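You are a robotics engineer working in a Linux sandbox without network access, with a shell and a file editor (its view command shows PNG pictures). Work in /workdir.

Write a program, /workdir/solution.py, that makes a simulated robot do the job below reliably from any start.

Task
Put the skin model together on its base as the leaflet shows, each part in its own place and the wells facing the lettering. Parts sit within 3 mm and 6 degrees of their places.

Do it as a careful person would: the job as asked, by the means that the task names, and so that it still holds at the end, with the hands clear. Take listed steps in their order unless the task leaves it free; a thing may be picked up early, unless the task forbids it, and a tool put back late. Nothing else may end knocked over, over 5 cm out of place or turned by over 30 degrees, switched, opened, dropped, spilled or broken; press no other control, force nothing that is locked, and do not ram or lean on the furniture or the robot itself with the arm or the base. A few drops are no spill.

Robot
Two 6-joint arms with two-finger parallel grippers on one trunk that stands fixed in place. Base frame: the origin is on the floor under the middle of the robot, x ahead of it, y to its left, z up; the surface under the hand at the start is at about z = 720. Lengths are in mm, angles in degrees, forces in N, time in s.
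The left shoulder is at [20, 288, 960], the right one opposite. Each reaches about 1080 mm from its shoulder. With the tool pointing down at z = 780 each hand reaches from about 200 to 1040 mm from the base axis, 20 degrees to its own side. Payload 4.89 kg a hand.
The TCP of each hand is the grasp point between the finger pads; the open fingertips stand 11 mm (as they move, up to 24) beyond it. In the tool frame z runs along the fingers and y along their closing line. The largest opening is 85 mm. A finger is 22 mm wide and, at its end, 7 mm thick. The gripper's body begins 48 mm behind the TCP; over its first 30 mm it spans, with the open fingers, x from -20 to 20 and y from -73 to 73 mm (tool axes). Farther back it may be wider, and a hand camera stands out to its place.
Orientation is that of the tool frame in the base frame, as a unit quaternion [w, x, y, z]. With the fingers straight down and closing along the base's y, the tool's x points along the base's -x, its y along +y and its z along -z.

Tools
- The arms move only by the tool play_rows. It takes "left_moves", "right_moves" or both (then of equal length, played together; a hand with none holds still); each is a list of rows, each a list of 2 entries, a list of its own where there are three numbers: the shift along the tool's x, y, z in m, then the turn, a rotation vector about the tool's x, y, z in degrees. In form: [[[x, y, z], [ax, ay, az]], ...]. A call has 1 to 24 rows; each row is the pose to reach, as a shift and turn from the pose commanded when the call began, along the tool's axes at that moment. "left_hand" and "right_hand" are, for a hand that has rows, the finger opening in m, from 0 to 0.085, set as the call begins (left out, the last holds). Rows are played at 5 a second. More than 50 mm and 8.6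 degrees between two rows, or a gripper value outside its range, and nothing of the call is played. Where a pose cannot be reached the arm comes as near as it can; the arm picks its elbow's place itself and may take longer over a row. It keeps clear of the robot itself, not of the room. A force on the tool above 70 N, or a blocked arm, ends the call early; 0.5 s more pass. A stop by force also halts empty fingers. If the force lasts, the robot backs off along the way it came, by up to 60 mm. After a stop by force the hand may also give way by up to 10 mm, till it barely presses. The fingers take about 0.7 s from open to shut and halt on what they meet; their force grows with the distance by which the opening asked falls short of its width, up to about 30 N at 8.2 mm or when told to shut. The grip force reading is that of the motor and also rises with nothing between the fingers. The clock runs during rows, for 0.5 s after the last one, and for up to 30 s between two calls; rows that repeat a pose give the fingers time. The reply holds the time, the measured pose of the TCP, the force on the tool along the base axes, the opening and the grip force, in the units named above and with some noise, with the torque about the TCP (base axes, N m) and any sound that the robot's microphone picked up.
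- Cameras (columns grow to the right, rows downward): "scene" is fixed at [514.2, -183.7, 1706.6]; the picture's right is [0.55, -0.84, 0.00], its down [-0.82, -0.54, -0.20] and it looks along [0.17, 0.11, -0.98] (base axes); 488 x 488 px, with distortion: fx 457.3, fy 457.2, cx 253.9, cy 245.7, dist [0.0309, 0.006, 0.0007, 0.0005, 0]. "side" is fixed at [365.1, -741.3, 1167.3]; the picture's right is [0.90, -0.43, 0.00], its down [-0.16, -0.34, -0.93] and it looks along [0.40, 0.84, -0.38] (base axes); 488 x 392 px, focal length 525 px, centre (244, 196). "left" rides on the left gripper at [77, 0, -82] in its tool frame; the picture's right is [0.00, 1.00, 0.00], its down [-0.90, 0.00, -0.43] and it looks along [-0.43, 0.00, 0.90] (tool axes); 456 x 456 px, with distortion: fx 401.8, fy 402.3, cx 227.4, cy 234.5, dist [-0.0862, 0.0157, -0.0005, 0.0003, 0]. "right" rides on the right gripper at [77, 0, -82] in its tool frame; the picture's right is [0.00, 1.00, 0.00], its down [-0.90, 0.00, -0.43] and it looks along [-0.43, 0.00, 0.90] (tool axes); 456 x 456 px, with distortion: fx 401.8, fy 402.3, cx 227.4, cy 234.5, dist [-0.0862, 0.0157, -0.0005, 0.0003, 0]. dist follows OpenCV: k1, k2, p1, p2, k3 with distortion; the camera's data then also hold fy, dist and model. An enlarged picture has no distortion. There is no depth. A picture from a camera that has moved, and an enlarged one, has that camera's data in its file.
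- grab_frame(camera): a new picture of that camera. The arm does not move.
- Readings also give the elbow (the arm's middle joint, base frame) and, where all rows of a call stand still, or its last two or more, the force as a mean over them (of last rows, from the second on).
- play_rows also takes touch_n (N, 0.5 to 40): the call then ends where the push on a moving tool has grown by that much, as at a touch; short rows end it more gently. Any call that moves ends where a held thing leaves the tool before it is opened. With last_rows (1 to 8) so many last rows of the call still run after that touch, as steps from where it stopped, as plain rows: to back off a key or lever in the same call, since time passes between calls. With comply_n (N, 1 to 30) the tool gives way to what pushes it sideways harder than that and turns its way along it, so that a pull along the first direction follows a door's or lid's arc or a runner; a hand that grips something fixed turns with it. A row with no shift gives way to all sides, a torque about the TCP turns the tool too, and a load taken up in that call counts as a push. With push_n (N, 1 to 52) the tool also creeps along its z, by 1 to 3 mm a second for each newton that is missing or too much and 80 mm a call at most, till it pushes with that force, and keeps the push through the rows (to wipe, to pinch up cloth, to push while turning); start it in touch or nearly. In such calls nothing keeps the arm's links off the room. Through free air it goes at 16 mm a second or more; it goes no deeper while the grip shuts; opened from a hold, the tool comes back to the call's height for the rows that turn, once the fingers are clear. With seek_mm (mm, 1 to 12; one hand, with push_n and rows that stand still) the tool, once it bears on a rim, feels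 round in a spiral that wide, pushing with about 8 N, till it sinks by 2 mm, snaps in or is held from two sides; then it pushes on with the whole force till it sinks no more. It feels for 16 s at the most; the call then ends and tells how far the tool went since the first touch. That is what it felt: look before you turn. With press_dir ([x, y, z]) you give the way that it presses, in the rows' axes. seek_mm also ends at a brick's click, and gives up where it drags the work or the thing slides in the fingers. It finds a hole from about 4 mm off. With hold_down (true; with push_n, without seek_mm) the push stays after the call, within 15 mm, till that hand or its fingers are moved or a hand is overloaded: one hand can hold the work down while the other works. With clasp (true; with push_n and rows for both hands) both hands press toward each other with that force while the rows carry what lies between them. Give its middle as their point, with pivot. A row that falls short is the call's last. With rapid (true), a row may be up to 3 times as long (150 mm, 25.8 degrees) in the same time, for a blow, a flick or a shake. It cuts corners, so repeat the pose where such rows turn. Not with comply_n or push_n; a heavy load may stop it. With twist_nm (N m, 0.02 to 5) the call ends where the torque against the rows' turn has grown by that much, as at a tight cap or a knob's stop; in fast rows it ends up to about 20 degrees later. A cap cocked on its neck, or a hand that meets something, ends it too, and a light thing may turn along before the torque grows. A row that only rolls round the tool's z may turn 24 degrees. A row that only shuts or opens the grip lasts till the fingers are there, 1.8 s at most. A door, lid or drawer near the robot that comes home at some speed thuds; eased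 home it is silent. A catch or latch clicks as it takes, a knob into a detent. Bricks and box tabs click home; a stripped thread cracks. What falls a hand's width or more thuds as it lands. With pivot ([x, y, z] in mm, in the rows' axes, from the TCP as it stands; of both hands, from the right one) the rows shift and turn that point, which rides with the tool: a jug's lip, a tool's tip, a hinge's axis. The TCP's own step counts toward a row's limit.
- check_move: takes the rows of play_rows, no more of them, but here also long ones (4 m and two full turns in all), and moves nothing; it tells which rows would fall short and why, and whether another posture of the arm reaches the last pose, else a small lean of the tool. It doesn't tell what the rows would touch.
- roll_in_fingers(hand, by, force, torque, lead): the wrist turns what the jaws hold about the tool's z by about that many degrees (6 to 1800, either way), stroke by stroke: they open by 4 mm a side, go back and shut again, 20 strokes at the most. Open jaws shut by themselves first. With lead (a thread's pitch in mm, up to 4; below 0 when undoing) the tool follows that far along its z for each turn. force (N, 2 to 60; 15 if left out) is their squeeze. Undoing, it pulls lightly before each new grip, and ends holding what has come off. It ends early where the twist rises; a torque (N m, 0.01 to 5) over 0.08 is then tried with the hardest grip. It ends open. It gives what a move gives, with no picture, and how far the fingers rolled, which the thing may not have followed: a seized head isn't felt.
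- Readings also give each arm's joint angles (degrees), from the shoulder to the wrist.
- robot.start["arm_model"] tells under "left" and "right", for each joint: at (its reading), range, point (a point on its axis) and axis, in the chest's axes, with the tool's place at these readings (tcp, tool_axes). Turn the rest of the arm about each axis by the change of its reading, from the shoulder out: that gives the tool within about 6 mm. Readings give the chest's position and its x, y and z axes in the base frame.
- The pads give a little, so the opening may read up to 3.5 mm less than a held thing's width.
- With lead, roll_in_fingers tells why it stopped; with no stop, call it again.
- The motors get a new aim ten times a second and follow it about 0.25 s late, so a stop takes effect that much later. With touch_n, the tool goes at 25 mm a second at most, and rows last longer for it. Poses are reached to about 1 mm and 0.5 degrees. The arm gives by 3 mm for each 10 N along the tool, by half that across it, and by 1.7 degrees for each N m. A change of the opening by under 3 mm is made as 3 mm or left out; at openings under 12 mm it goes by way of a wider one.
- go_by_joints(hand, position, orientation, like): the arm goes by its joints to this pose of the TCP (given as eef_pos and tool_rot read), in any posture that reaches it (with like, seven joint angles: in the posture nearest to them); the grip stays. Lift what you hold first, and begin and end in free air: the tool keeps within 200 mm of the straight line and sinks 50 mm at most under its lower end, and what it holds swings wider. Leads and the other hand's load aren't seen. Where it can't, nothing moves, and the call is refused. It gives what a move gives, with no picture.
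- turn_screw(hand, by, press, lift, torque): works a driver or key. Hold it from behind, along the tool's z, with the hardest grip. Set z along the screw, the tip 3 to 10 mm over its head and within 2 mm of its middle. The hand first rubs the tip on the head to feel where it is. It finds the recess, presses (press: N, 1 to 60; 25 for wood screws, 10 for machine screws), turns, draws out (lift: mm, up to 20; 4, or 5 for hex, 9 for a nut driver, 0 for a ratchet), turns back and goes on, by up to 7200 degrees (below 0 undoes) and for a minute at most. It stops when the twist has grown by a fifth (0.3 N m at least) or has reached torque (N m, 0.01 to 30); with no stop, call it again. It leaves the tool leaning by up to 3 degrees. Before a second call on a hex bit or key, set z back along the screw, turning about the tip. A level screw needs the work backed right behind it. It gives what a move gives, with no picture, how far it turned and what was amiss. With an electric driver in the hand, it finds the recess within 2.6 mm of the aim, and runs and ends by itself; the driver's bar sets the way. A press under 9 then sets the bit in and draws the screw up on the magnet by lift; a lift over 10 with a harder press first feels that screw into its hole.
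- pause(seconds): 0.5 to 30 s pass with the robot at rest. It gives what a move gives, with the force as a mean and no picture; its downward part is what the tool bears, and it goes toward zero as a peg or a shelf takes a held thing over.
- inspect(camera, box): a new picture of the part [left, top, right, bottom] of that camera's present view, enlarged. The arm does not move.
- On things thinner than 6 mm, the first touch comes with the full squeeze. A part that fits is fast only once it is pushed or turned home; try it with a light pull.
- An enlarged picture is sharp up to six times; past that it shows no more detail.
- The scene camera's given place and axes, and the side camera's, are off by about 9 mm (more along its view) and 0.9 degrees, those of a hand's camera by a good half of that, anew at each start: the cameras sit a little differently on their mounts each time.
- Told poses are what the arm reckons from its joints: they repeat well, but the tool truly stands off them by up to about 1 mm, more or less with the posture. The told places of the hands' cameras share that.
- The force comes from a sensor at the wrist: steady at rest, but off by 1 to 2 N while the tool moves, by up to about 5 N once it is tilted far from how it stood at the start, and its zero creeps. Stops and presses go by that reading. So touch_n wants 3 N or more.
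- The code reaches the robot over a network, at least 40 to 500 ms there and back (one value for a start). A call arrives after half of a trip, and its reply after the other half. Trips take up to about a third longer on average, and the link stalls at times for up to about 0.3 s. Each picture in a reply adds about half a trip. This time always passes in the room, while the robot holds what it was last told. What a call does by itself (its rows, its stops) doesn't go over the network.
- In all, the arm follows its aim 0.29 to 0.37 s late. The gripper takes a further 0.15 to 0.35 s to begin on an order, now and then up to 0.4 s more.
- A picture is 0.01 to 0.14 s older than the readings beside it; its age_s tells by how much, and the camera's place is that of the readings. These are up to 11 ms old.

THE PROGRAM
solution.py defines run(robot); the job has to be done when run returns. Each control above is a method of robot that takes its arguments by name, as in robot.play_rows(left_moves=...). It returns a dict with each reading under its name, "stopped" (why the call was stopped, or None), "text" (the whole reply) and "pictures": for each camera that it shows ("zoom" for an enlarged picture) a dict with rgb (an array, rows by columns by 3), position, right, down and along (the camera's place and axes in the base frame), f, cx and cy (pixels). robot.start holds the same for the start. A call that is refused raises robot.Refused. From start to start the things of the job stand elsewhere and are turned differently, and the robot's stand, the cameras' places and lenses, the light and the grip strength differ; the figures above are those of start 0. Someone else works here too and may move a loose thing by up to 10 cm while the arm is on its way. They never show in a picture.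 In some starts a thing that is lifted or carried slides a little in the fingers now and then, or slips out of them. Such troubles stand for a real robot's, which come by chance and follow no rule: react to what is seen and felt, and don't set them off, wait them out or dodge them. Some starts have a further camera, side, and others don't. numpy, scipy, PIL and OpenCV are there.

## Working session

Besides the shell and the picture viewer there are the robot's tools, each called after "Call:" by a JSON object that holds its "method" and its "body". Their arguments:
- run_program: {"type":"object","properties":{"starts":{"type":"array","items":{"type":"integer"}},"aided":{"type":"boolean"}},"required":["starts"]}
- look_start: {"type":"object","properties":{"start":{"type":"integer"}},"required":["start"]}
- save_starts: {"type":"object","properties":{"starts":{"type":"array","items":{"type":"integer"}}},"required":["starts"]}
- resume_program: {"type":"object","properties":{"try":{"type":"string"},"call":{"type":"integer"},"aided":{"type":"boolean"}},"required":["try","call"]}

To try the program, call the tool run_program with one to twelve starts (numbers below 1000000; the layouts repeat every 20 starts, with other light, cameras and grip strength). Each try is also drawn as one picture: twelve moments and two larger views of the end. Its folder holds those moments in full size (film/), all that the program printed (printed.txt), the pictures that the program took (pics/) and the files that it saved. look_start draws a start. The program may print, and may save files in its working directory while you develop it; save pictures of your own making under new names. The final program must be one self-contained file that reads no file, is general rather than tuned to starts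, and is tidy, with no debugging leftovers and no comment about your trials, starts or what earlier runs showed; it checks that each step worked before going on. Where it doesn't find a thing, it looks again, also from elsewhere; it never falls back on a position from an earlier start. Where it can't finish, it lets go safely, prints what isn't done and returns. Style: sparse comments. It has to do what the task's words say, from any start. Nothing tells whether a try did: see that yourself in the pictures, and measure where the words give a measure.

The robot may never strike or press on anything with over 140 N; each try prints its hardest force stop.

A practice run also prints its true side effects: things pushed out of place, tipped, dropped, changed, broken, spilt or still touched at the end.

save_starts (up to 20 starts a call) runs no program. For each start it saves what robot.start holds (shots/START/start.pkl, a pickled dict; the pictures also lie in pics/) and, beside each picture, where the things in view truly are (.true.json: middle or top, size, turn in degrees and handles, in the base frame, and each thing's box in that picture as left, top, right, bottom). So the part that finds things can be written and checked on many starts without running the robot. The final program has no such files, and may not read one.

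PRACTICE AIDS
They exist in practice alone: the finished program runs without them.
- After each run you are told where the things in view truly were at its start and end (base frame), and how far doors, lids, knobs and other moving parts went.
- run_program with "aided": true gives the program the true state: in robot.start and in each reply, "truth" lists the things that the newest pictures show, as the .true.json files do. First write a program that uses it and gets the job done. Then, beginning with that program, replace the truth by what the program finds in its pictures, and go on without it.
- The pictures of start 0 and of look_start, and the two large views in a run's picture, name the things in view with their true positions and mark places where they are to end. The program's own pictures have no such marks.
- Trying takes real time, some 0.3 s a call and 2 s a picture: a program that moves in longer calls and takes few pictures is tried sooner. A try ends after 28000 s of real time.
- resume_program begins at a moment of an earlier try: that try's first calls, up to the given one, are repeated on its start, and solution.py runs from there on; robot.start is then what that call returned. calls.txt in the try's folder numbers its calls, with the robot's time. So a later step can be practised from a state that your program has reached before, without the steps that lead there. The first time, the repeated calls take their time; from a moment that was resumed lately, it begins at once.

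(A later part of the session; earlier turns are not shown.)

```bash
cd /workdir && cat src/d_arm.py && cat dev/exp_entry.py && cat dev/t_ins.py
```

```text
# The arms

class Arm:
    """One arm: its readings, its reach and its moves."""

    def __init__(self, robot, side):
        self.robot, self.side = robot, side
        start = robot.start
        self.model = {key: np.array(value) for key, value in start["arm_model"][side].items()}
        self.chest = from_axes(start["chest position"], *start["chest axes"])
        self.shoulder = carry(self.chest, self.model["point"][0])
        self.outward = np.sign(self.shoulder[1])
        self.rest = frame((390, 480 * self.outward, TABLE + 190)) @ DOWN
        self.offset = np.eye(4)
        self.load = None
        self.in_hand = self.grip = None
        self.snags = []
        self.read(start)
        self.aim = self.tool
        self.camera = Camera(robot, side, self)

    def read(self, reply):
        w, x, y, z = reply[f"{self.side}_tool_rot"]
        turn = Rotation.from_quat([x, y, z, w]).as_rotvec(degrees=True)
        self.tool = self.offset @ frame(reply[f"{self.side}_eef_pos"], turn)
        self.width = reply[f"{self.side}_width"]
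        self.force = np.array(reply[f"{self.side}_wrist_force"])
        if self.load:
            self.load.pose = self.tool @ self.in_hand
            self.load.last_seen = self.load.middle

    def correct(self, shift):
        self.offset, self.tool, self.aim = (frame(shift) @ pose for pose in (self.offset, self.tool, self.aim))

    def reaches(self, tool):
        """Whether the joints can bring the tool to this pose, well inside their ranges."""
        model = self.model
        turns = np.zeros(len(model["at"]))
        home = from_axes(model["tcp"], *model["tool_axes"])
        for goal in blend(self.chest @ home, tool, [0.25, 0.5, 0.75] + [1] * 5):
            chain = [self.chest]
            for link in frame(model["point"], model["axis"] * turns[:, None]) @ frame(-model["point"]):
                chain.append(chain[-1] @ link)
            here, chain = chain[-1] @ home, np.array(chain[:-1])
            axes = np.einsum("kij,kj->ki", chain[:, :3, :3], model["axis"])
            points = np.einsum("kij,kj->ki", chain[:, :3, :3], model["point"]) + chain[:, :3, 3]
            slope = np.hstack([np.radians(np.cross(axes, here[:3, 3] - points)), 4 * axes])
            error = np.concatenate([goal[:3, 3] - here[:3, 3], 4 * turn_of(goal @ inv(here))])
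            step = np.linalg.solve(slope @ slope.T + 0.01 * np.eye(len(turns)), slope @ error)
            turns += step / max(1, np.abs(step).max() / 45)
            turns = np.clip(turns, model["range"][:, 0] + 14 - model["at"], model["range"][:, 1] - 8 - model["at"])
        return norm(error) < 1

    def rise(self, tool):
        """How far the tool can go straight up from this pose."""
        up = 0
        for step in (256, 128, 64, 32, 16, 8):
            up += step * self.reaches(raised(tool, up + step))
        return up

    def snagged(self, tools):
        """How often the hand has lately failed to get to poses like these."""
        return sum((norm((tools - snag)[..., :2, 3]) < 12) * (np.abs(tools[..., :3, 1] @ snag[:3, 1]) > 0.8)
                   for snag in self.snags)

    def solid(self, tool):
        """The room that the hand takes, with its load and some way for that to sag."""
        loads = [boxes(raised(tool @ self.in_hand, -sag), self.load.shape.blocks) for sag in (0, SAG) if self.load]
        return np.concatenate([boxes(tool, hand_blocks(self.width)), *loads])

    def play(self, poses, width=None, **forces):
        """Play poses as the rows of one call. Returns whether the last one was reached."""
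        steps = inv(self.aim) @ np.array(poses)
        call = {f"{self.side}_moves": np.stack([steps[:, :3, 3] / 1000, turn_of(steps)], axis=1).tolist()}
        if width is not None:
            call[f"{self.side}_hand"] = float(min(width, OPEN)) / 1000
        reply = self.robot.play_rows(**call, **forces)
        self.read(reply)
        there = not reply["stopped"] and norm(self.tool[:3, 3] - poses[-1][:3, 3]) < 7
        self.aim = blend(poses[-1], self.tool, [0.35])[0] if there else self.tool
        if self.load and self.width < self.grip.span - min(5, 0.85 * self.grip.span):
            lost, self.load = self.load, None
            self.fingers(self.grip.opening)
            raise Setback(f"the {lost.name} slipped out of the fingers")
        return there

    def move(self, *stops, step=45, width=None, **forces):
        """Go through these poses in straight lines, and come to rest at the last."""
        rows = [self.aim]
        for stop in stops:
            if not np.allclose(stop, rows[-1]):
                rows.extend(between(rows[-1], stop, step)[1:])
        rows = rows[1:] + rows[-1:]
        return all(self.play(rows[i:i + 20], width, **forces) for i in range(0, len(rows), 20))

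    def fingers(self, width):
        """Set the opening and wait till the fingers are there or stand still."""
        self.play([self.aim] * 2, width)
        for _ in range(3):
            before = self.width
            if abs(before - width) < 2:
                break
            self.play([self.aim])
            if abs(self.width - before) < 0.5:
                break


"""Put the skin model together on its base.

Every thing is known by its shape and found by fitting that shape to camera pictures.
Lengths are in mm, angles in degrees; a pose is a 4 x 4 matrix in the base frame.
"""
from collections import namedtuple
from copy import copy
from functools import partial
from itertools import permutations, product, takewhile

import cv2
import numpy as np
from scipy.spatial.transform import Rotation

X, Y, Z = np.eye(3)
NONE = np.zeros(3)
NO_BOXES = np.empty((0, 5, 3))
TABLE = 720.0
BOARD_HEIGHT, BASE_HEIGHT, POST_TOP = 8.0, 22.0, 96.0
POSTS = ((12, 64), (12, -64))
WELLS = ((-22.5, 42), (-22.5, 14), (-22.5, -14), (-22.5, -42))
WELL_DEPTH = 24.0
GROOVES = (16, -16)
BOARD_AHEAD = 60.0
LEAFLET_FOOT, LEAFLET_LEAN, LEAFLET = 177.0, 25.0, (0, 30, -215, 215, 0, 300)
CLUTTER_HEIGHT, MODEL_HEIGHT = 62.0, 136.0
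STEM = 4.3
OPEN = 85.0
SAG = 12.0
GIVE = 0.2
SURE, GOOD = 0.76, 0.84
TRIES = 20

# Hue, its tolerance and the least saturation.
HUES = {
    "red": (2, 13, 0.45), "blue": (215, 20, 0.4), "teal": (175, 22, 0.25), "purple": (290, 34, 0.25),
    "yellow": (51, 12, 0.35), "pink": (358, 17, 0.12), "tan": (29, 9, 0.25),
}


class Setback(Exception):
    """A step did not work; the part has to be looked for and tried again."""


# Geometry

def frame(at=NONE, turn=NONE):
    at, turn = np.broadcast_arrays(np.asarray(at, float), np.asarray(turn, float))
    pose = np.zeros(at.shape[:-1] + (4, 4))
    pose[..., :3, :3] = Rotation.from_rotvec(np.radians(turn)).as_matrix()
    pose[..., :3, 3] = at
    pose[..., 3, 3] = 1
    return pose


def from_axes(at, x, y, z):
    return frame(at, turn_of(np.column_stack([x, y, z])))


def turn_of(pose):
    return Rotation.from_matrix(pose[..., :3, :3]).as_rotvec(degrees=True)


def inv(pose):
    return np.linalg.inv(pose)


def norm(v):
    return np.linalg.norm(v, axis=-1)


def unit(v):
    return v / np.maximum(norm(v), 1e-9)[..., None]


def angle(a, b):
    return np.degrees(np.arccos(np.clip(np.sum(a * b, axis=-1), -1, 1)))


def ramp(value, low, high):
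    return np.clip((value - low) / (high - low), 0, 1)


def best_of(results):
    return max(results, key=lambda result: result[0])


def carry(pose, points):
    return np.asarray(points) @ pose[..., :3, :3].swapaxes(-1, -2) + pose[..., :3, 3]


def raised(pose, height):
    return frame(height * Z) @ pose


DOWN = frame(turn=180 * Y)


def attitude(tool):
    """Split a tool's orientation into its lean from straight down and its yaw."""
    lean = unit(np.cross(-Z, tool[..., :3, 2])) * angle(-Z, tool[..., :3, 2])[..., None]
    level = frame(turn=-lean) @ tool
    return lean, np.degrees(np.arctan2(-level[..., 0, 1], level[..., 1, 1]))


def blend(a, b, shares):
    """Tool poses between two; the yaw never passes through the wrist's dead side."""
    (lean_a, yaw_a), (lean_b, yaw_b) = attitude(a), attitude(b)
    s = np.asarray(shares)[:, None]
    leaned = frame(a[:3, 3] + s * (b[:3, 3] - a[:3, 3]), lean_a + s * (lean_b - lean_a))
    return leaned @ frame(turn=(yaw_a + s * (yaw_b - yaw_a)) * Z) @ DOWN


def between(a, b, step):
    """Evenly spaced tool poses from one to the other, both included."""
    (lean_a, yaw_a), (lean_b, yaw_b) = attitude(a), attitude(b)
    turn = abs(yaw_b - yaw_a) + norm(lean_b - lean_a)
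    return blend(a, b, np.linspace(0, 1, int(max(norm(b[:3, 3] - a[:3, 3]) / step, turn / 8.3)) + 2))


def boxes(pose, blocks):
    """Blocks (x0, x1, y0, y1, z0, z1) at a pose, each as rows: three axes, centre, half size."""
    limits = np.reshape(blocks, (-1, 3, 2))
    out = np.empty((len(limits), 5, 3))
    out[:, :3] = pose[:3, :3].T
    out[:, 3] = carry(pose, limits.mean(axis=2))
    out[:, 4] = np.ptp(limits, axis=2) / 2
    return out


def grown(solid, margin):
    return solid + np.outer((0, 0, 0, 0, margin), X + Y + Z)


def corners(solid):
    signs = np.array(list(product((-1, 1), repeat=3)))
    return solid[:, None, 3] + (signs * solid[:, None, 4]) @ solid[:, :3]


def gaps(first, second):
    """Separation of each box of the first set from each of the second; negative where they overlap."""
    a, b = np.broadcast_arrays(first[:, None], second[None])
    crossed = np.cross(a[:, :, :3, None], b[:, :, None, :3]).reshape(*a.shape[:2], 9, 3)
    crossed = np.where(norm(crossed)[..., None] > 1e-3, unit(crossed), Z)
    axes = np.concatenate([a[:, :, :3], b[:, :, :3], crossed], axis=2)
    gap = np.abs(axes @ (a[:, :, 3] - b[:, :, 3])[..., None])
    for box in (a, b):
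        gap -= np.abs(axes @ box[:, :, :3].swapaxes(2, 3)) @ box[:, :, 4, :, None]
    return gap.max(axis=(2, 3))


def clearance(solid, obstacles):
    """The least gap between two sets of boxes, up to 40."""
    points, others = corners(solid).reshape(-1, 3), corners(obstacles)
    apart = np.maximum(others.min(axis=1) - points.max(axis=0), points.min(axis=0) - others.max(axis=1))
    return gaps(solid, obstacles[apart.max(axis=1) < 40]).min(initial=40)


def first_hit(eye, points, solid, shrink=0.0):
    """The share of the way from the eye to each point at which a box is met, or infinity."""
    start = np.einsum("bij,bj->bi", solid[:, :3], eye - solid[:, 3])
    way = np.einsum("bij,nj->nbi", solid[:, :3], points - eye) + 1e-9
    half = solid[:, 4] - shrink
    one, two = (-half - start) / way, (half - start) / way
    enter, leave = np.minimum(one, two).max(axis=2), np.maximum(one, two).min(axis=2)
    return np.where((enter < leave) & (enter > 0), enter, np.inf).min(axis=1, initial=np.inf)


def finger_length(width):
    return np.sqrt(57 ** 2 - ((width - 12) / 2) ** 2) - 32.7


def finger_blocks(width):
    tip, face = finger_length(width), width / 2
    finger = ((11, 0, 7.5, 0, 38), (7.5, 7.5, 13.5, 6, 38), (15, 0, 31, 38, 58), (20, -8, 12, 42, 58))
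    return [(-half, half, side * (face + inner), side * (face + outer), tip - far, tip - near)
            for half, inner, outer, near, far in finger for side in (1, -1)]


def palm_blocks(width):
    tip, links, knuckles = finger_length(width), min(width / 2 + 44, 74), min(width / 6 + 65, 74)
    return [(-20, 20, -links, links, tip - 75, tip - 58), (-20, 20, -knuckles, knuckles, -100, tip - 75),
            (-58, 42, -42, 42, -170, -82), (62, 108, -16, 16, -125, -78)]


def hand_blocks(width):
    return finger_blocks(width) + palm_blocks(width)


# Shapes

Grip = namedtuple("Grip", "pose span opening cost")


class Shape:
    """What a thing looks like, the room it takes and the ways to hold it.

    A mark is a row: point, tangent, two normals that both have to face the eye, the radius by
    which a round outline stands off the point, and a weight. Edges are marks; so is paint,
    where a negative weight means that the colour must be absent, and a dark band round the foot.
    """

    def __init__(self, kind, size, spacing):
        self.kind, self.size, self.spacing = kind, np.array(size, float), spacing
        self.middle = self.size[2] / 2 * Z
        self.radius = norm(self.size) / 2
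        self.blocks = [(-size[0] / 2, size[0] / 2, -size[1] / 2, size[1] / 2, 0, size[2])]
        self.edges = self.band = np.empty((0, 14))
        self.paint = {}
        self.anchors = []
        self.grips = []
        self.axis = None
        self.least = {"dish": 0.75, "layer": 0.68, "peg": 0.54}.get(kind, 0.62)
        self.drop = {"vessel": 6.5, "peg": 4.0}.get(kind, 0.0)

    @staticmethod
    def marks(points, tangent, face=NONE, other=NONE, bulge=0.0, weight=1.0):
        rows = np.empty((len(points), 14))
        rows[:, 0:3], rows[:, 3:6], rows[:, 6:9], rows[:, 9:12] = points, tangent, face, other
        rows[:, 12], rows[:, 13] = bulge, weight
        return rows

    def along(self, a, b, **looks):
        a, b = np.array(a, float), np.array(b, float)
        count = max(2, round(norm(b - a) / self.spacing))
        return self.marks(a + np.outer((np.arange(count) + 0.5) / count, b - a), unit(b - a), **looks)

    def line(self, a, b, **looks):
        self.edges = np.vstack([self.edges, self.along(a, b, **looks)])

    def tube(self, a, b, radius, **looks):
        for side in (1, -1):
            self.line(a, b, bulge=side * radius, **looks)

    def ring(self, centre, radius, face, rim=False, weight=1.0):
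        turns = np.linspace(0, 2 * np.pi, 16, endpoint=False)
        out = np.outer(np.cos(turns), X) + np.outer(np.sin(turns), np.cross(face, X))
        for sides in ((face, NONE), (-face, out))[:1 + rim]:
            rows = self.marks(np.array(centre) + radius * out, np.cross(face, out), *sides, weight=weight)
            self.edges = np.vstack([self.edges, rows])

    def outline(self, rounding=0.0, side_weight=1.0):
        half = self.size / 2 - rounding
        for a, b in permutations((X, Y, Z, -X, -Y, -Z), 2):
            if a @ b == 0:
                centre, way = self.middle + (a + b) * half, np.cross(a, b) * half
                self.line(centre - way, centre + way, face=a, other=-b if rounding else NONE,
                          bulge=rounding, weight=1 if a[2] else side_weight)

    def notch(self, centre, half):
        self.edges = self.edges[np.any(np.abs(self.edges[:, :3] - centre) > half, axis=1)]

    def stripe(self, colour, a, b, **looks):
        self.paint[colour] = np.vstack([self.paint.get(colour, self.edges[:0]), self.along(a, b, **looks)])

    def tube_paint(self, colour, a, b, radius):
        for side in (1, -1):
            self.stripe(colour, a, b, bulge=side * radius * 0.5)
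            self.stripe(colour, a, b, bulge=side * (radius + 3), weight=-0.5)

    def grip(self, tip, closing, pointing, span, play, cost):
        for y in (closing, -closing):
            pose = from_axes(tip - finger_length(span) * pointing, np.cross(y, pointing), y, pointing)
            if clearance(boxes(pose, palm_blocks(span)), boxes(np.eye(4), self.blocks)) > 4:
< truncated lines 372-808 >
...]
            rows.append(np.column_stack([*row, miss, weight])[np.isfinite(miss)])
        rows = np.vstack(rows)
        slope, miss, weight = rows[:, :-2], rows[:, -2], rows[:, -1]
        step = np.zeros(len(prior))
        for softness in (1, 0.5, 0.3, 0.25):
            trust = 4 * weight / (1 + ((miss - slope @ step) / (softness * reach)) ** 2) ** 1.5
            step = np.linalg.solve(slope.T * trust @ slope + np.diag(prior), slope.T @ (trust * miss) - prior * moved)
        moved += step
        for slack, change in zip(slacks, step.reshape(-1, 2, 3)):
            for owner in slack.owners:
                axes = owner.pose if slack.axes is None else slack.axes
                owner.pose = axes @ frame(*change) @ inv(axes) @ owner.pose


def likeness(thing, views, cover):
    """From 0 to 1: how much of the thing's edges and paint the pictures show where they should be."""
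    found, expected, painted, area = 0, 3, 0, 0.5
    for view in views:
        _, _, miss, weight = misfit(thing, view, 0.9, cover)
        found, expected = found + weight[np.isfinite(miss)].sum(), expected + weight.sum()
        for colour, marks in thing.shape.paint.items():
            _, pixels, _, weight = view.trace(view.exposed(marks, thing.pose, cover), thing.pose[None])
            painted += np.sum(weight * view.at(view.tint(colour), pixels))
            area += weight.clip(0).sum()
    share = {"dish": 0, "layer": 0.12}.get(thing.shape.kind, 0.35)
    return (1 - share) * found / expected + share * painted / area


def exposure(thing, views, cover):
    """How much of the thing's edges is in sight; a fit must not gain by hiding it."""
    return sum(misfit(thing, view, 0.9, cover)[3].sum() for view in views)


def upside_down(thing, views, cover):
    """Whether the dark band of its foot runs along what is taken for its top."""
    votes = 0
    for view in views:
        marks = view.exposed(thing.shape.band, thing.pose, grown(cover, 2))
        _, pixels, _, weight = view.trace(marks, thing.pose @ frame([NONE, (thing.shape.size[2] - 5) * Z]))
        foot, top = np.log(view.at(view.rgb, pixels)[..., 1] + 20)
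        apart = norm(pixels[0] - pixels[1]) / view.scale(thing.middle)
        votes += np.sum(weight.min(axis=0) * apart ** 2 * np.clip(foot - top, -0.2, 0.2))
    return votes > 15


def settle(thing, views, spread, cover_of, axes=None):
    """Search round a thing's pose, coarse to fine, and fit it there. Returns its likeness."""
    axes = frame(thing.middle) if axes is None else axes
    views = [view for view in views if view.shows(thing.middle, thing.shape.radius)]
    if not views:
        return 0.0
    spread, cover = np.array(spread, float), cover_of(thing)
    dice = np.random.default_rng(0)
    guess, elite = thing.pose, np.zeros((1, 6))
    for share in (1, 0.5, 0.25, 0.12):
        trials = elite[dice.integers(len(elite), size=350)] + dice.normal(size=(350, 6)) * spread * share
        trials = np.vstack([elite, trials])
        poses = axes @ frame(trials[:, :3], trials[:, 3:]) @ inv(axes) @ guess
        blur = np.clip(0.4 * share * spread[:3].max(), 0.6, thing.shape.size.min() / 4)
        scores = match(thing.shape, poses, views, blur, cover) - 0.004 * np.sum((trials / spread) ** 2, axis=1)
        elite = trials[np.argsort(-scores)[:8]]
    results, due = [], 0.8 * exposure(thing, views, cover) + 1
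    for start in (guess, poses[np.argmax(scores)]):
        thing.pose = start
        fit([thing], views, [Slack([thing], spread, axes)], (2.5, 1.5, 1, 0.8), cover_of)
        results.append((likeness(thing, views, cover) * min(1, exposure(thing, views, cover) / due), thing.pose))
    score, thing.pose = results[int(results[1][0] > results[0][0] + 0.015)]
    return score


def guesses(shape, view, floor):
    """Resting poses that put one of the shape's anchors on a spot of that colour."""
    scale = view.scale(view.drop(view.size[None] / 2, TABLE)[0])
    for colour, radius, points in shape.anchors:
        spots = view.spots(colour, radius * scale)[:14 if colour in ("hole", "cream") else 7]
        for rest, point in product(shape.rests() + [frame(4 * Z, 30 * X)] * (shape.kind == "peg"), points):
            upright = rest[2, 2] > 0.9
            step = {"peg": 360, "layer": 5}.get(shape.kind, 10) if upright else 12
            turned = frame(turn=np.outer(range(0, 360, step), Z)) @ rest @ frame(point)
            height = turned[0, 2, 3]
            turned[:, :3, 3] = 0
            if height > 1:
                for at in view.drop(spots, floor(view.drop(spots, TABLE + height)) + height):
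                    yield frame(at) @ turned @ frame(-np.array(point))


def candidates(shape, views, floor, doubt, count):
    """The most promising poses of a shape that the pictures show whole, no two alike."""
    poses = np.concatenate([np.empty((0, 4, 4))] + [g for view in views for g in guesses(shape, view, floor)])
    for tip in corners(boxes(np.eye(4), shape.blocks)).reshape(-1, 3):
        poses = poses[np.any([view.shows(carry(poses, tip)) for view in views], axis=0)]
    dice = np.random.default_rng(0)
    for copies, blur, marks, keep in ((1, 0.3, 50, 160), (16, 0.15, 120, 40), (16, 0.08, 200, count)):
        if not len(poses):
            break
        blur *= 7 if shape.kind == "peg" else 14
        jolts = dice.normal(size=(copies, len(poses), 3)) * np.linspace(0, 2 * blur, copies)[:, None, None]
        jolts, poses = jolts.reshape(-1, 3), np.tile(poses, (copies, 1, 1))
        middles = carry(poses, shape.middle)
        poses = frame(middles + jolts * (X + Y), jolts * Z * 50 / shape.radius) @ frame(-middles) @ poses
        poses = poses[np.argsort(doubt(poses) - match(shape, poses, views, blur, count=marks))]
        cells = np.column_stack([poses[:, :2, 3] / max(15, shape.radius / 2), poses[:, :3, 1], poses[:, 2, :3]])
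        poses = poses[np.sort(np.unique(np.rint(cells).astype(int), axis=0, return_index=True)[1])[:keep]]
    return poses


class Camera:
    """A fixed camera or that of a hand, with the corrections found for its mount and its colours."""

    def __init__(self, robot, name, arm=None):
        self.robot, self.name, self.arm = robot, name, arm
        self.lens = View(robot.start["pictures"][name])
        self.mount = inv(arm.tool) @ self.lens.told if arm else self.lens.told
        self.fix, self.gains = np.eye(4), np.ones(3)

    def balance(self, views, white):
        """Take the colour cast out of later pictures, given views of a white thing."""
        points = carry(white.pose, white.shape.paint["pale"][:, :3])
        cast = np.median([view.at(view.rgb, view.project(points)) for view in views], axis=(0, 1)) + 1
        self.gains = self.gains * cast.mean() / cast

    def aimed(self, tool):
        self.lens.pose = tool @ self.mount @ self.fix
        return self.lens

    def vantage(self, target, yaw, tilt, distance):
        """The tool's pose from which the target is in the middle of the picture."""
        tool = frame(turn=yaw * Z) @ frame(turn=-tilt * Y) @ DOWN
        return frame(target - carry(self.aimed(tool).pose, distance * Z)) @ tool

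    def look(self, points=None):
        """A picture of the smallest square that holds these points."""
        lens = self.aimed(self.arm.tool if self.arm else np.eye(4))
        low, high = np.zeros(2), lens.size
        if points is not None:
            pixels = np.clip(lens.project(np.reshape(points, (-1, 3))), low, high)
            low, high = pixels.min(axis=0), pixels.max(axis=0)
        side = int(np.clip((high - low).max(), lens.size.min() / 6, lens.size.min()))
        left, top = np.clip((low + high - side) / 2, 0, lens.size - side).astype(int).tolist()
        reply = self.robot.inspect(camera=self.name, box=[left, top, left + side, top + side])
        view = View(reply["pictures"]["zoom"], self.gains)
        if self.arm:
            view.told = self.arm.offset @ view.told
            self.arm.tool = view.told @ inv(self.mount)
        view.pose = view.told @ self.fix
        return view


# The arms

class Arm:
    """One arm: its readings, its reach and its moves."""

    def __init__(self, robot, side):
        self.robot, self.side = robot, side
        start = robot.start
        self.model = {key: np.array(value) for key, value in start["arm_model"][side].items()}
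        self.chest = from_axes(start["chest position"], *start["chest axes"])
        self.shoulder = carry(self.chest, self.model["point"][0])
        self.outward = np.sign(self.shoulder[1])
        self.rest = frame((390, 480 * self.outward, TABLE + 190)) @ DOWN
        self.offset = np.eye(4)
        self.load = None
        self.in_hand = self.grip = None
        self.snags = []
        self.read(start)
        self.aim = self.tool
        self.camera = Camera(robot, side, self)

    def read(self, reply):
        w, x, y, z = reply[f"{self.side}_tool_rot"]
        turn = Rotation.from_quat([x, y, z, w]).as_rotvec(degrees=True)
        self.tool = self.offset @ frame(reply[f"{self.side}_eef_pos"], turn)
        self.width = reply[f"{self.side}_width"]
        self.force = np.array(reply[f"{self.side}_wrist_force"])
        if self.load:
            self.load.pose = self.tool @ self.in_hand
            self.load.last_seen = self.load.middle

    def correct(self, shift):
        self.offset, self.tool, self.aim = (frame(shift) @ pose for pose in (self.offset, self.tool, self.aim))

    def reaches(self, tool):
        """Whether the joints can bring the tool to this pose, well inside their ranges."""
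        model = self.model
        turns = np.zeros(len(model["at"]))
        home = from_axes(model["tcp"], *model["tool_axes"])
        for goal in blend(self.chest @ home, tool, [0.25, 0.5, 0.75] + [1] * 5):
            chain = [self.chest]
            for link in frame(model["point"], model["axis"] * turns[:, None]) @ frame(-model["point"]):
                chain.append(chain[-1] @ link)
            here, chain = chain[-1] @ home, np.array(chain[:-1])
            axes = np.einsum("kij,kj->ki", chain[:, :3, :3], model["axis"])
            points = np.einsum("kij,kj->ki", chain[:, :3, :3], model["point"]) + chain[:, :3, 3]
            slope = np.hstack([np.radians(np.cross(axes, here[:3, 3] - points)), 4 * axes])
            error = np.concatenate([goal[:3, 3] - here[:3, 3], 4 * turn_of(goal @ inv(here))])
            step = np.linalg.solve(slope @ slope.T + 0.01 * np.eye(len(turns)), slope @ error)
            turns += step / max(1, np.abs(step).max() / 45)
            turns = np.clip(turns, model["range"][:, 0] + 14 - model["at"], model["range"][:, 1] - 8 - model["at"])
        return norm(error) < 1

    def rise(self, tool):
        """How far the tool can go straight up from this pose."""
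        up = 0
        for step in (256, 128, 64, 32, 16, 8):
            up += step * self.reaches(raised(tool, up + step))
        return up

    def snagged(self, tools):
        """How often the hand has lately failed to get to poses like these."""
        return sum((norm((tools - snag)[..., :2, 3]) < 12) * (np.abs(tools[..., :3, 1] @ snag[:3, 1]) > 0.8)
                   for snag in self.snags)

    def solid(self, tool):
        """The room that the hand takes, with its load and some way for that to sag."""
        loads = [boxes(raised(tool @ self.in_hand, -sag), self.load.shape.blocks) for sag in (0, SAG) if self.load]
        return np.concatenate([boxes(tool, hand_blocks(self.width)), *loads])

    def play(self, poses, width=None, **forces):
        """Play poses as the rows of one call. Returns whether the last one was reached."""
        steps = inv(self.aim) @ np.array(poses)
        call = {f"{self.side}_moves": np.stack([steps[:, :3, 3] / 1000, turn_of(steps)], axis=1).tolist()}
        if width is not None:
            call[f"{self.side}_hand"] = float(min(width, OPEN)) / 1000
        reply = self.robot.play_rows(**call, **forces)
        self.read(reply)
        there = not reply["stopped"] and norm(self.tool[:3, 3] - poses[-1][:3, 3]) < 7
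        self.aim = blend(poses[-1], self.tool, [0.35])[0] if there else self.tool
        if self.load and self.width < self.grip.span - min(5, 0.85 * self.grip.span):
            lost, self.load = self.load, None
            self.fingers(self.grip.opening)
            raise Setback(f"the {lost.name} slipped out of the fingers")
        return there

    def move(self, *stops, step=45, width=None, **forces):
        """Go through these poses in straight lines, and come to rest at the last."""
        rows = [self.aim]
        for stop in stops:
            if not np.allclose(stop, rows[-1]):
                rows.extend(between(rows[-1], stop, step)[1:])
        rows = rows[1:] + rows[-1:]
        return all(self.play(rows[i:i + 20], width, **forces) for i in range(0, len(rows), 20))

    def fingers(self, width):
        """Set the opening and wait till the fingers are there or stand still."""
        self.play([self.aim] * 2, width)
        for _ in range(3):
            before = self.width
            if abs(before - width) < 2:
                break
            self.play([self.aim])
            if abs(self.width - before) < 0.5:
                break


def run(robot):
    np.set_printoptions(precision=1, suppress=True)
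    arm = Arm.__new__(Arm); arm.robot = robot; arm.side = 'left'; arm.offset = np.eye(4); arm.load = None
    arm.read(robot.pause(seconds=0.5)); arm.aim = arm.tool
    top = arm.tool.copy(); top = frame(turn=0.5 * Y) @ top; top[:3, 3] = (705.4, 141.2, 850)
    def board():
        r = robot.inspect(camera='scene', box=[0, 0, 480, 480])
        return [(t['centre'][:2], t['yaw']) for t in r['truth'] if t['name'] in ('skin model base',)]
    for name, kw in (('comply2', dict(step=2, touch_n=10, comply_n=2)), ('plain', dict(step=4, touch_n=9.5)), ('hard', dict(step=4, touch_n=22))):
        for off in ((0, 0), (1.5, 0), (-1.5, 0), (0, 1.5), (0, -1.5), (1.5, -1.5), (-1.5, 1.5)):
            p = frame((*off, 0)) @ top
            arm.move(p); arm.move(p); a = arm.tool[:3, 3]; f0 = arm.force
            ok = arm.move(raised(p, -16), **kw)
            print(name, off, ok, arm.tool[:3, 3] - a, arm.force - f0, turn_of(arm.tool @ inv(p)), board())
            arm.move(raised(arm.aim, 852 - arm.aim[2, 3]), step=5)
import glob,re,collections,sys
H=collections.defaultdict(collections.Counter); bad=[]
for f in sorted(glob.glob('/workdir/runs/0*/log.txt')):
    if int(f.split('/')[3][:3])<int(sys.argv[1]): continue
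    cur=None; n=0; pend=False
    for l in open(f):
        m=re.search(r'check_load (.*?) [\d.]+ at',l)
        if m:
            cur=m[1]; n+=pend; pend=False
        elif cur and 'force on the tool' in l: pend=True
        elif cur and ('confirm' in l or 'SETBACK' in l):
            H[cur][n]+=1
            if n>1: bad.append((f.split('/')[3],cur,n))
            cur=None; n=0; pend=False
for k,v in H.items(): print(k,sorted(v.items()))
print(bad)
```

```bash
cd /workdir && sed -n 1,120p src/e_bench.py && python3 dev/t_ins.py 20 && cat q.sh l.sh && ls runs | tail -5
```

```text
# Finding things

# How far a part may be from where it is thought to be: along and round x, y and z.
STILL, LEVEL, ROUGH = (1, 1, 1, 0.3, 0.3, 1), (3.5, 3.5, 3, 1.5, 1.5, 4), (12, 12, 8, 0.5, 0.5, 5)
SLID, ASKEW = (10, 10, 0.1, 0.1, 0.1, 8), (10, 10, 12, 15, 15, 15)


class Bench:
    """What is known of the things on the table, and the looking and travelling that it takes."""

    def __init__(self, robot):
        self.arms = [Arm(robot, side) for side in ("left", "right")]
        self.scene = Camera(robot, "scene")
        self.base, self.dish = Thing("base", base_shape()), Thing("dish", dish_shape())
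        self.board = Thing("board", board_shape(), self.base, frame((BOARD_AHEAD, 0, -BOARD_HEIGHT)))
        self.base.done = True
        self.parts = leaflet_parts(self.base)

    @property
    def table(self):
        return TABLE if self.base.pose is None else self.base.pose[2, 3] - BOARD_HEIGHT

    def other(self, arm):
        return self.arms[arm is self.arms[0]]

    def nearer_arm(self, point):
        return min(self.arms, key=lambda arm: norm(arm.shoulder - point))

    def cover(self, but=None):
        things = [thing for thing in (self.base, self.board, self.dish, *self.parts) if thing is not but]
        return np.concatenate([NO_BOXES] + [thing.solid for thing in things if thing.pose is not None])

    def obstacles(self, but=None):
        room = [boxes(frame(self.table * Z), [(0, 2000, -2000, 2000, -50, 0)])]
        if self.board.pose is not None:
            room.append(boxes(self.board.pose @ frame(LEAFLET_FOOT * X, LEAFLET_LEAN * Y), [LEAFLET]))
        return np.concatenate([self.cover(but), *room])

    def beyond_board(self, points):
        return (np.abs(carry(inv(self.board.pose), points)) - self.board.shape.size / 2)[..., :2].max(axis=-1)

    def floor(self, points):
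        """The height of what a loose thing at each of these places would lie on."""
        level = np.full(len(points), self.table)
        for thing in (self.board, self.base, *(p for p in self.parts if p.done and p.shape.kind == "layer")):
            over = np.all((np.abs(carry(inv(thing.pose), points)) < thing.shape.size / 2)[:, :2], axis=1)
            level[over] = thing.pose[2, 3] + thing.shape.size[2]
        return level

    def look(self, camera, points=None):
        view = camera.look(points)
        for arm in self.arms:
            view.blind(boxes(arm.tool, (finger_blocks if arm is camera.arm else hand_blocks)(arm.width)))
        return view

    def measure(self, part, views, spreads, axes=None):
        """Fit a part, farther and farther from where it should be, till it matches well. Returns its likeness."""
        guess, results = part.pose, []
        for order, spread in enumerate(spreads):
            part.pose = guess
            results.append((settle(part, views, spread, self.cover, axes) - 0.025 * order, part.pose))
            if results[-1][0] > (0.93 if part.lost else part.shape.least + 0.2):
                break
        score, part.pose = best_of(results)
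        return score

    def headroom(self, solid, obstacles):
        """Clearance from all that is known and, off the board, from what else may lie there."""
        points = corners(solid).reshape(-1, 3)
        if self.board.pose is not None:
            points = points[self.beyond_board(points) > 30]
        return min(clearance(solid, obstacles), points[:, 2].min(initial=np.inf) - self.table - CLUTTER_HEIGHT)

    def free(self, arm, tool):
        return self.headroom(boxes(tool, hand_blocks(OPEN)), self.obstacles()) > 12 and arm.reaches(tool)

    def route(self, arm, goal):
        """The lowest free crossing from above the hand to above the goal."""
        helper = self.other(arm)
        obstacles = np.concatenate([self.obstacles(arm.load), helper.solid(helper.tool)])
        ends = [(pose, arm.rise(pose)) for pose in (arm.aim, goal)]
        for height in max(arm.aim[2, 3], goal[2, 3]) + np.r_[0:220:15, -30:-150:-30]:
            a, b = (raised(pose, np.clip(height - pose[2, 3], 0, most)) for pose, most in ends)
            across = frame(b[:3, 3] - a[:3, 3])
            for way in ([a, b], [a, across @ a, b], [a, inv(across) @ b, b]):
                poses = [pose for leg in zip(way, way[1:]) for pose in between(*leg, 12)]
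                if (all(self.headroom(arm.solid(pose), obstacles) > 7 for pose in poses)
                        and all(arm.reaches(pose) for pose in poses[4::4] + way[np.allclose(a, arm.aim):])):
                    return way
        raise Setback(f"the {arm.side} arm finds no free way")

    def go(self, arm, goal, width=None):
        """Rise, cross over and come down at the goal, feeling the way where things may stand."""
        arm.snags.append(goal)
        way = self.route(arm, goal)
        low = self.table + MODEL_HEIGHT - corners(arm.solid(goal))[..., 2].min()
        slow = np.clip(low, 0, way[-1][2, 3] - goal[2, 3])
        there = arm.move(*way, raised(goal, slow), step=25 if arm.load else 45, width=width)
        if not there or (slow > 0 and not arm.move(goal, step=8, touch_n=8)):
            raise Setback(f"the {arm.side} arm was stopped on its way")
        arm.snags.pop()

    def park(self, arm):
        if norm(arm.tool[:3, 3] - arm.rest[:3, 3]) > 20:
            self.go(arm, arm.rest)

    @staticmethod
    def seek(thing, height, view, spread):
        """Look for a thing that stands at this height; its pose stays as it was if it is not in the picture."""
        grid = np.array(list(product(range(450, 1000, 16), range(-640, 641, 16), range(-80, 91, 10))))
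        poses = frame(grid * (X + Y) + height * Z, grid * Z)
        poses = poses[view.shows(poses[:, :3, 3], -100)]
        results = [(thing.shape.least, thing.pose)]
        for thing.pose in poses[np.argsort(-match(thing.shape, poses, [view], 8, count=60))[:3]]:
            results.append((settle(thing, [view], spread, lambda thing: NO_BOXES), thing.pose))
        thing.pose = best_of(results)[1]

    def find_base(self):
        for camera in (self.scene, *(arm.camera for arm in self.arms)):
            for arm in self.arms:
fat layer [(0, 53), (1, 9), (2, 2), (3, 3)]
artery [(0, 70)]
vein [(0, 71)]
dermis [(0, 47), (1, 14), (2, 2), (3, 2)]
sweat gland [(0, 63)]
nerve ending [(0, 63)]
left hair [(0, 61)]
right hair [(0, 61), (1, 1)]
epidermis [(0, 44), (1, 7), (3, 3), (5, 1)]
[('020_start83', 'fat layer', 2), ('021_start77', 'fat layer', 3), ('022_start93', 'dermis', 2), ('023_start98', 'epidermis', 3), ('028_start100', 'fat layer', 2), ('028_start107', 'epidermis', 5), ('029_start115', 'dermis', 3), ('029_start117', 'fat layer', 3), ('029_start124', 'dermis', 3), ('029_start124', 'epidermis', 3), ('029_start129', 'dermis', 2), ('032_start5974', 'fat layer', 3), ('032_start5974', 'epidermis', 3)]
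#!/bin/sh
# q.sh run pattern count [nth]: compact log lines after the nth match
awk -v p="$2" -v n=$3 -v k=${4:-1} '$0~p{c++} c>=k && n-->0' runs/$1/log.txt | sed 's/np.float[0-9]*//g; s/array//g; s/  */ /g; s/\[ /[/g; s/ \]/]/g; s/ cpu.*//; s/ true yaw.*tilt/ t/; s/ [0-9]*s\]/]/; s/moved \[[^]]*\] //; s/ y-axis \[[^]]*\]//; s/z-axis/z/; s/ ending//; s/sweat //; s/stopped in row \([0-9]*\) ([a-z]* hand): the force on the tool changed.*/TOUCH\1/; s/\.\([] ,]\)/\1/g' | cut -c1-130
#!/bin/sh
# l.sh run from to
awk -v a=$2 -v b=$3 '{n=substr($1,2)+0; if (n>=a && n<=b) print}' runs/$1/log.txt | sed 's/np.float64//g; s/array//g; s/  */ /g; s/\[ /[/g; s/ \]/]/g; s/stopped in row \([0-9]*\) ([a-z]* hand): the force on the tool changed.*/TOUCH\1/; s/ y-axis \[[^]]*\]//; s/\. / /g' | cut -c1-200
031_start6339
032_start5974
033_start5974
034_start5974
replay
```

```bash
cd /workdir && cat dev/debug.py && cat ed.py
```

```text
# ---- practice-only instrumentation
import pickle, sys, time, traceback, os
np.set_printoptions(precision=1, suppress=True, linewidth=200)
class _D: t = 0; n = 0; truth = {}; k = 0; out = None; pics = True; dir = '.'
def _log(*a):
    print(f'[{_D.n} {_D.t:.0f}s]', *a, file=_D.out, flush=True)
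_N = {'fat layer': 'fat layer', 'dermis': 'dermis layer', 'epidermis': 'epidermis layer', 'artery': 'model artery', 'vein': 'model vein', 'sweat gland': 'sweat gland', 'nerve ending': 'nerve ending', 'left hair': 'hair follicle', 'right hair': 'hair follicle'}
class _Rec:
    def __init__(s, robot):
        s.r = robot; s.start = robot.start; s.Refused = robot.Refused; s.f = open('calls.pkl' if _D.dir == '.' else os.devnull, 'wb'); pickle.dump([('start', {}, dict(robot.start))], s.f)
    def __getattr__(s, name):
        def call(**kw):
            r = getattr(s.r, name)(**kw); pickle.dump([(name, kw, dict(r))], s.f); _D.n += 1; _D.t = r.get('t', _D.t)
            if r.get('pictures'):
                for nm in {t['name'] for t in r.get('truth') or []}: _D.truth[nm] = [t for t in r['truth'] if t['name'] == nm]
            if name == 'play_rows' and (r['stopped'] or kw.get('touch_n', 8) != 8 or 'push_n' in kw or kw.get('left_hand', kw.get('right_hand')) in (0, 0.042)):
                h = 'left' if 'left_moves' in kw else 'right'
                _log('   play', h, r[h + '_eef_pos'], 'F', r[h + '_wrist_force'], 'w', r[h + '_width'], (r['stopped'] or '')[:70])
            return r
        return call
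def _draw(view, thing, cover):
    im = np.ascontiguousarray(view.rgb.clip(0,255).astype(np.uint8)[:, :, ::-1])
    cv2.drawContours(im, cv2.findContours(view.clear, cv2.RETR_LIST, cv2.CHAIN_APPROX_SIMPLE)[0], -1, (255, 255, 0), 1)
    pts, _, miss, w = misfit(thing, view, 0.9, cover)
    if len(pts):
        for p, m in zip(view.project(pts), miss):
            cv2.circle(im, tuple(int(v) for v in p * 8), 8, (0, 255, 0) if np.isfinite(m) else (255, 0, 255), -1, cv2.LINE_AA, 3)
    return cv2.resize(im, (456, 456))
def _err(thing):
    ts = _D.truth.get(_N.get(thing.name))
    if not ts or thing.pose is None: return ''
    t = min(ts, key=lambda t: norm(thing.middle - t['centre']))
    return f"err {thing.middle - t['centre']} true yaw {t['yaw']} tilt {t['tilt']}"
_settle = settle
def settle(thing, views, spread, cover_of, *a, **k):
    was = likeness(thing, views, cover_of(thing)) if sys._getframe(1).f_code.co_name == 'sight' else None
    before = thing.middle; score = _settle(thing, views, spread, cover_of, *a, **k)
    f = sys._getframe(1)
    while f.f_code.co_name in ('<listcomp>', '<genexpr>', 'measure'): f = f.f_back
    who = f.f_code.co_name
    if was is not None:
        _log(f'  model {thing.name} {was:.2f} best {score:.2f} moved {thing.middle - before}')
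    elif who not in ('weigh', 'locate'):
        _log(f'  {who} {thing.name} {score:.2f} at {thing.middle} moved {thing.middle - before} z-axis {np.degrees(np.arcsin(thing.pose[:2, 2].clip(-1,1)))} y-axis {np.degrees(np.arcsin(thing.pose[[0,2], 1].clip(-1,1)))}', _err(thing))
        if _D.pics: cv2.imwrite(f'{_D.dir}/o{_D.n:03d}_{who}.jpg', np.hstack([_draw(v, thing, cover_of(thing)) for v in views[:3]]))
    return score
_ud = upside_down
def upside_down(thing, views, cover):
    r = _ud(thing, views, cover)
    if len(thing.shape.band): _log('  band', r, [bool(_ud(thing, [v], cover)) for v in views], 'believed z', thing.pose[2, 2].round(2), _err(thing))
    return r
def _wrap(cls, name, show):
    f = getattr(cls, name)
    def g(self, *a, **k):
        t = time.process_time(); r = f(self, *a, **k); m = show(self, r, *a)
        if m: _log(name, m, f'cpu {time.process_time() - t:.1f}')
        return r
    setattr(cls, name, g)
def _pl(p):
    if not p: return 'none'
    a, b = attitude(p.held @ p.grip.pose), attitude(p.goal @ p.grip.pose)
    return f'{p.cost:.1f} {p.arm.side} grip {p.grip.pose[:3, 3]} open {p.grip.opening} pick {a[0][:2]} {a[1]:.0f} place {b[0][:2]} {b[1]:.0f} at {p.goal[:3, 3]}'
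_wrap(Bench, 'search', lambda s, r, p, *a: f"{p.name} {r:.2f} {None if p.pose is None else (p.middle, p.pose[2, 2].round(2))} {_err(p)}")
_wrap(Bench, 'calibrate', lambda s, r, a: f'{r[:3, 3]} {turn_of(r)} fix {a.camera.fix[:3, 3]}')
_wrap(Job, 'plan_to_seat', lambda s, r, p, *a: len(a) == 1 and f'{p.name} {_pl(r)}')
_wrap(Job, 'plan_to_spot', lambda s, r, p, *a: f'{p.name} {_pl(r)}')
_wrap(Job, 'plan_to_shove', lambda s, r, p, *a: f'{p.name} {r and (r.arm.side, r.first[:3, 3], r.last[:3, 3], attitude(r.first))}')
_wrap(Job, 'plan_to_drag', lambda s, r, p, *a: f'{p.name} {r and (r.arm.side, r.first[:3, 3], r.last[:3, 3], attitude(r.first))}')
_wrap(Job, 'advance', lambda s, r, p, *a: f'{p.name} done={p.done} ' + (f'{p.off(p.goal)}' if p.done else ''))
_init = Setback.__init__
def _sb(self, *a):
    _init(self, *a); _log('SETBACK', *a)
Setback.__init__ = _sb
_DROPS = []
_insert = Job.insert
def _ins(self, arm, goal):
    part = arm.load
    if part.name in _DROPS and _D.dice.random() < 0.75:
        _DROPS.remove(part.name)
        target = raised(goal, part.stages[0] + SAG + 8) @ inv(arm.in_hand)
        way = [arm.aim, *self.route(arm, target), target]
        rows = [p for leg in zip(way, way[1:]) for p in between(*leg, 25)[1:]]
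        rows = rows[:_D.dice.integers(1, len(rows) + 1)]
        for i in range(0, len(rows), 20): arm.play(rows[i:i + 20])
        _log('TEST DROP', part.name, part.middle)
        arm.load = None; arm.fingers(arm.grip.span + 8)
        raise Setback('test drop of the ' + part.name)
    if part.name in _DROPS: _DROPS.remove(part.name)
    return _insert(self, arm, goal)
Job.insert = _ins
_spot = Job.plan_to_spot
_rolled = set()
def _sp(self, part, start):
    if 'roll' in _DROPS and part.name not in _rolled and part.shape.kind == 'peg' and abs(part.pose[2, 2]) < 0.3:
        _rolled.add(part.name)
        z = unit(part.pose[:3, 2] * (X + Y)); z = z * np.sign(z[1])
        wall = boxes(from_axes(part.middle, np.cross(z, Z), z, Z), [(7, 30, -60, 60, -7, 55)])
        self.obstacles = lambda but=None: np.concatenate([Bench.obstacles(self, but), wall])
        push = self.plan_to_drag(part); del self.obstacles
        self.shove(part, push or self.plan_to_drag(part), True)
        raise Setback('test roll')
    return _spot(self, part, start)
Job.plan_to_spot = _sp
_assemble = Job.assemble
def _as(self):
    if 'lean' not in _DROPS: return _assemble(self)
    self.prepare(); p = self.parts[8]
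    for x in (26, 20, 14):
        for _ in range(4):
            self.examine(p)
            goals = np.array([self.base.pose @ frame((53.5 + x - 8, dy, 24)) for dy in range(-110, 111, 10)])
            room = np.array([clearance(boxes(frame((8, 0, -19)) @ g, [(-10, 50, -76, 76, 0, 30)]), np.concatenate([q.solid for q in self.parts if q is not p] + [self.board.solid[1:]])) for g in goals])
            goals = goals[room > min(3, room.max() - 1)]
            if plan := self.plan(p, p.pose, goals, lambda t: 0.0, 14): break
            if push := self.plan_to_shove(p, self.plan_to_seat): self.shove(p, push)
        if not plan: return
        self.take(p, plan); self.go(plan.arm, plan.goal @ inv(plan.arm.in_hand))
        plan.arm.load = None; plan.arm.fingers(85); self.clear_hands(); self.find(p)
        for _ in range(4):
            self.examine(p); _log('LEAN', np.degrees(np.arccos(p.pose[2, 2])))
            if abs(p.pose[2, 2]) > 0.98: break
            wall = boxes(self.base.pose, [(-28, 28, -76, 76, 22, 84)])
            self.obstacles = lambda but=None: np.concatenate([Bench.obstacles(self, but), wall])
            push = self.plan_to_drag(p); del self.obstacles
            if not push: return
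            self.attempt(partial(self.shove, p, push, True))
Job.assemble = _as
_trim = Job.trim
_knocked = set()
def _tr(self, v):
    if 'slide' in _DROPS and v.name not in _knocked:
        _trim(self, v)
        _knocked.add(v.name); way = X * _D.dice.choice([-1, 1]); v.pose = v.goal
        self.shove(v, self.stroke(v, v.middle - 61 * way - 5 * Z, way, _D.dice.uniform(2, 11), 0, 14.0)[1])
    return _trim(self, v)
Job.trim = _tr
_run = run
def run(robot):
    _D.dice = np.random.default_rng(int(robot.start['left_eef_pos'][0] * 10))
    globals()['print'] = lambda *a, _p=print, **k: None if str(a[0]).startswith('Setback') else _p(*a, **k)
    rec = _Rec(robot); _D.out = _D.out or open('log.txt', 'w')
    try:
        _run(rec)
    except Exception:
        _log(traceback.format_exc()); print('CRASH', traceback.format_exc()[-300:])
    finally:
        rec.f.close()
def sub(p, a, b, n=1):
    s=open(p).read(); assert s.count(a)>=1, (p,a); open(p,'w').write(s.replace(a,b) if n==0 else s.replace(a,b,n))
def span(p, a, b, new):
    s=open(p).read(); i=s.index(a); j=s.index(b,i) if b else len(s); open(p,'w').write(s[:i]+new+s[j:])
A,B,C,D,E,F=['/workdir/src/'+n+'.py' for n in 'a_geom b_shapes c_vision d_arm e_bench f_job'.split()]
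G='/workdir/dev/debug.py'
```

```bash
cd /workdir && grep -n "stages" src/*.py && sed -n '/^def leaflet_parts/,$p' src/b_shapes.py && sed -n '/^class Thing/,/^def leaflet_parts/p' src/b_shapes.py; ./q.sh 028_start107 "check_load epidermis" 50
```

```text
src/b_shapes.py:245:    def __init__(self, name, shape, host=None, seat=None, stages=()):
src/b_shapes.py:247:        self.host, self.seat, self.stages = host, seat, stages
src/f_job.py:233:        self.go(helper, raised(post, -part.stages[0] / 3), OPEN)
src/f_job.py:239:        entry = part.stages[0]
src/f_job.py:249:            if height < part.stages[-1] - 4 and turn < 2:
src/f_job.py:256:            depth = max([stage - 9 for stage in part.stages if 24 < stage < height + 5], default=-1.5)
def leaflet_parts(base):
    """The parts in the leaflet's order; the wells read HAIR SWEAT NERVE HAIR."""
    post = POST_TOP - BASE_HEIGHT
    fat = Thing("fat layer", fat_shape(), base, frame(BASE_HEIGHT * Z), (post,))
    dermis = Thing("dermis", dermis_shape(), base, frame((BASE_HEIGHT + 26) * Z), (post - 26,))
    epidermis = Thing("epidermis", epidermis_shape(), base, frame((BASE_HEIGHT + 62) * Z),
                      (68 - WELL_DEPTH, post - 62))
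    vessels = [Thing(name, vessel_shape(colour), fat, frame((0, y, 19.8), 90 * Z), (6,))
               for name, colour, y in zip(("artery", "vein"), ("red", "blue"), GROOVES)]
    hair = peg_shape(68, "cream", "dark", ((3, 6, 12, 18, 21), (6.8, 7, 5.8, 6.8, 7)), 7)
    gland = peg_shape(46, "teal", "teal", ((2, 17), (6.55, 6.55)), 5)
    nerve = peg_shape(40, "purple", "purple", ((2, 20), (6.6, 6.6)), 6.8)
    pegs = [Thing(name, shape, dermis, frame((*WELLS[well], 36 - WELL_DEPTH)), (WELL_DEPTH,))
            for name, shape, well in (("sweat gland", gland, 1), ("nerve ending", nerve, 2),
                                      ("left hair", hair, 0), ("right hair", hair, 3))]
    return [fat, *vessels, dermis, *pegs, epidermis]


class Thing:
    """A shape at a pose. A part also has a seat on a host, and heights at which it engages."""

    def __init__(self, name, shape, host=None, seat=None, stages=()):
        self.name, self.shape = name, shape
        self.host, self.seat, self.stages = host, seat, stages
        self.pose = self.last_seen = None
        self.done = self.lost = False
        self.tries = 0
        self.mistaken = []

    @property
    def middle(self):
        return carry(self.pose, self.shape.middle)

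    @property
    def solid(self):
        return boxes(self.pose, self.shape.blocks)

    @property
    def goal(self):
        return self.host.pose @ self.seat

    def level(self):
        """Its pose, spun so that the blocks of a round thing lie level."""
        return self.shape.equals(self.pose)[0]

    def flips(self):
        """Its pose after half a turn round each of its axes."""
        return self.pose @ frame(self.shape.middle, 180 * np.eye(3)) @ frame(-self.shape.middle)

    def lengthwise(self):
        axes = self.level()[:3, :3].T
        return unit(axes[np.argmax(self.shape.size * (np.abs(axes[:, 2]) < 0.7))] * (X + Y))

    def surroundings(self, margin):
        return corners(grown(self.solid, margin))

    def nearest(self, pose):
        """Of all poses that equal this one, that which takes the least turn to reach."""
        if self.shape.axis is None:
            return pose
        now, wanted = self.pose[:3, :3] @ self.shape.axis, pose[:3, :3] @ self.shape.axis
        if self.shape.kind == "vessel" and now @ wanted < 0:
            wanted = -wanted
        turn = unit(np.cross(now, wanted)) * angle(now, wanted)
        return frame(carry(pose, self.shape.middle), turn) @ frame(-self.middle) @ self.pose

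    def off(self, pose):
        """The shift and the angle between where it is and that pose."""
        return self.middle - carry(pose, self.shape.middle), norm(turn_of(self.pose @ inv(self.nearest(pose))))

    def tick_off(self):
        """Count it as done if it is in its seat."""
        if self.host.done:
            shift, turn = self.off(self.goal)
            if norm(shift) < (1.6 if self.shape.kind == "vessel" else 2.4) and turn < 4.5:
                self.pose, self.done, self.tries = self.goal, True, 0
        return self.done


def leaflet_parts(base):
[526] check_load epidermis 0.96 at [712.9 36.7 883.5] z [0.1 0] 
[528] play right [713.0, 35.6, 870.7] F [-0.1, -0.4, -0.4] w 56.0 
[530] model dermis 0.79 best 0.78 moved [0.1 0.1 0]
[530] check_load epidermis 0.93 at [713.4 35.4 850.6] z [0 0] 
[531] play right [712.9, 36.2, 850.0] F [-0.9, -1.0, 0.8] w 56.0 TOUCH8
[534] model dermis 0.74 best 0.71 moved [0.1 -0 0]
[534] check_load epidermis 0.97 at [713 36.7 833.6] z [-0.1 -0.5] 
[535] play right [712.4, 35.9, 849.3] F [-1.2, -0.8, 0.8] w 56.0 TOUCH5
[538] model dermis 0.72 best 0.69 moved [0.1 0 0]
[538] check_load epidermis 0.95 at [712.7 36.1 833.1] z [-0.1 -0.2] 
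[539] play right [713.0, 35.5, 849.3] F [-1.9, -1.1, -0.4] w 56.0 TOUCH5
[542] model dermis 0.74 best 0.74 moved [0.1 -0.2 0]
[542] check_load epidermis 0.91 at [714.3 35.2 833.4] z [-0.1 -0.9] 
[543] play right [712.7, 36.1, 848.8] F [0.2, -2.6, -0.5] w 56.0 TOUCH5
[546] model dermis 0.68 best 0.66 moved [0.1 0 0]
[546] check_load epidermis 0.96 at [712.8 35.9 831.9] z [-0.2 -3.2] 
[547] play right [712.7, 38.0, 849.3] F [-0.3, -0.7, 0.3] w 56.0 TOUCH5
[550] model dermis 0.74 best 0.75 moved [0.2 -0.2 0]
[550] check_load epidermis 0.95 at [712.6 38 833.7] z [-0.3 -0.4] 
[551] play right [712.5, 37.3, 839.5] F [-1.4, -0.7, 5.9] w 56.0 
[557] model dermis 0.86 best 0.86 moved [0.1 0.3 0]
[557] confirm epidermis 0.94 at [712.9 35.8 819.8] z [-0.4 0] 
[558] advance epidermis done=True (([0, 0, 0]), (1.2445964518237151e-17))
[561] model epidermis 0.95 best 0.95 moved [-0.1 0 0]
[561] trim artery 0.82 at [712.1 51.8 776.9] z [-0 0.1] 
[563] model epidermis 0.96 best 0.94 moved [-0.1 0.1 0]
[563] trim vein 0.73 at [712.4 19.8 776.9] z [-0 0.1] 
```

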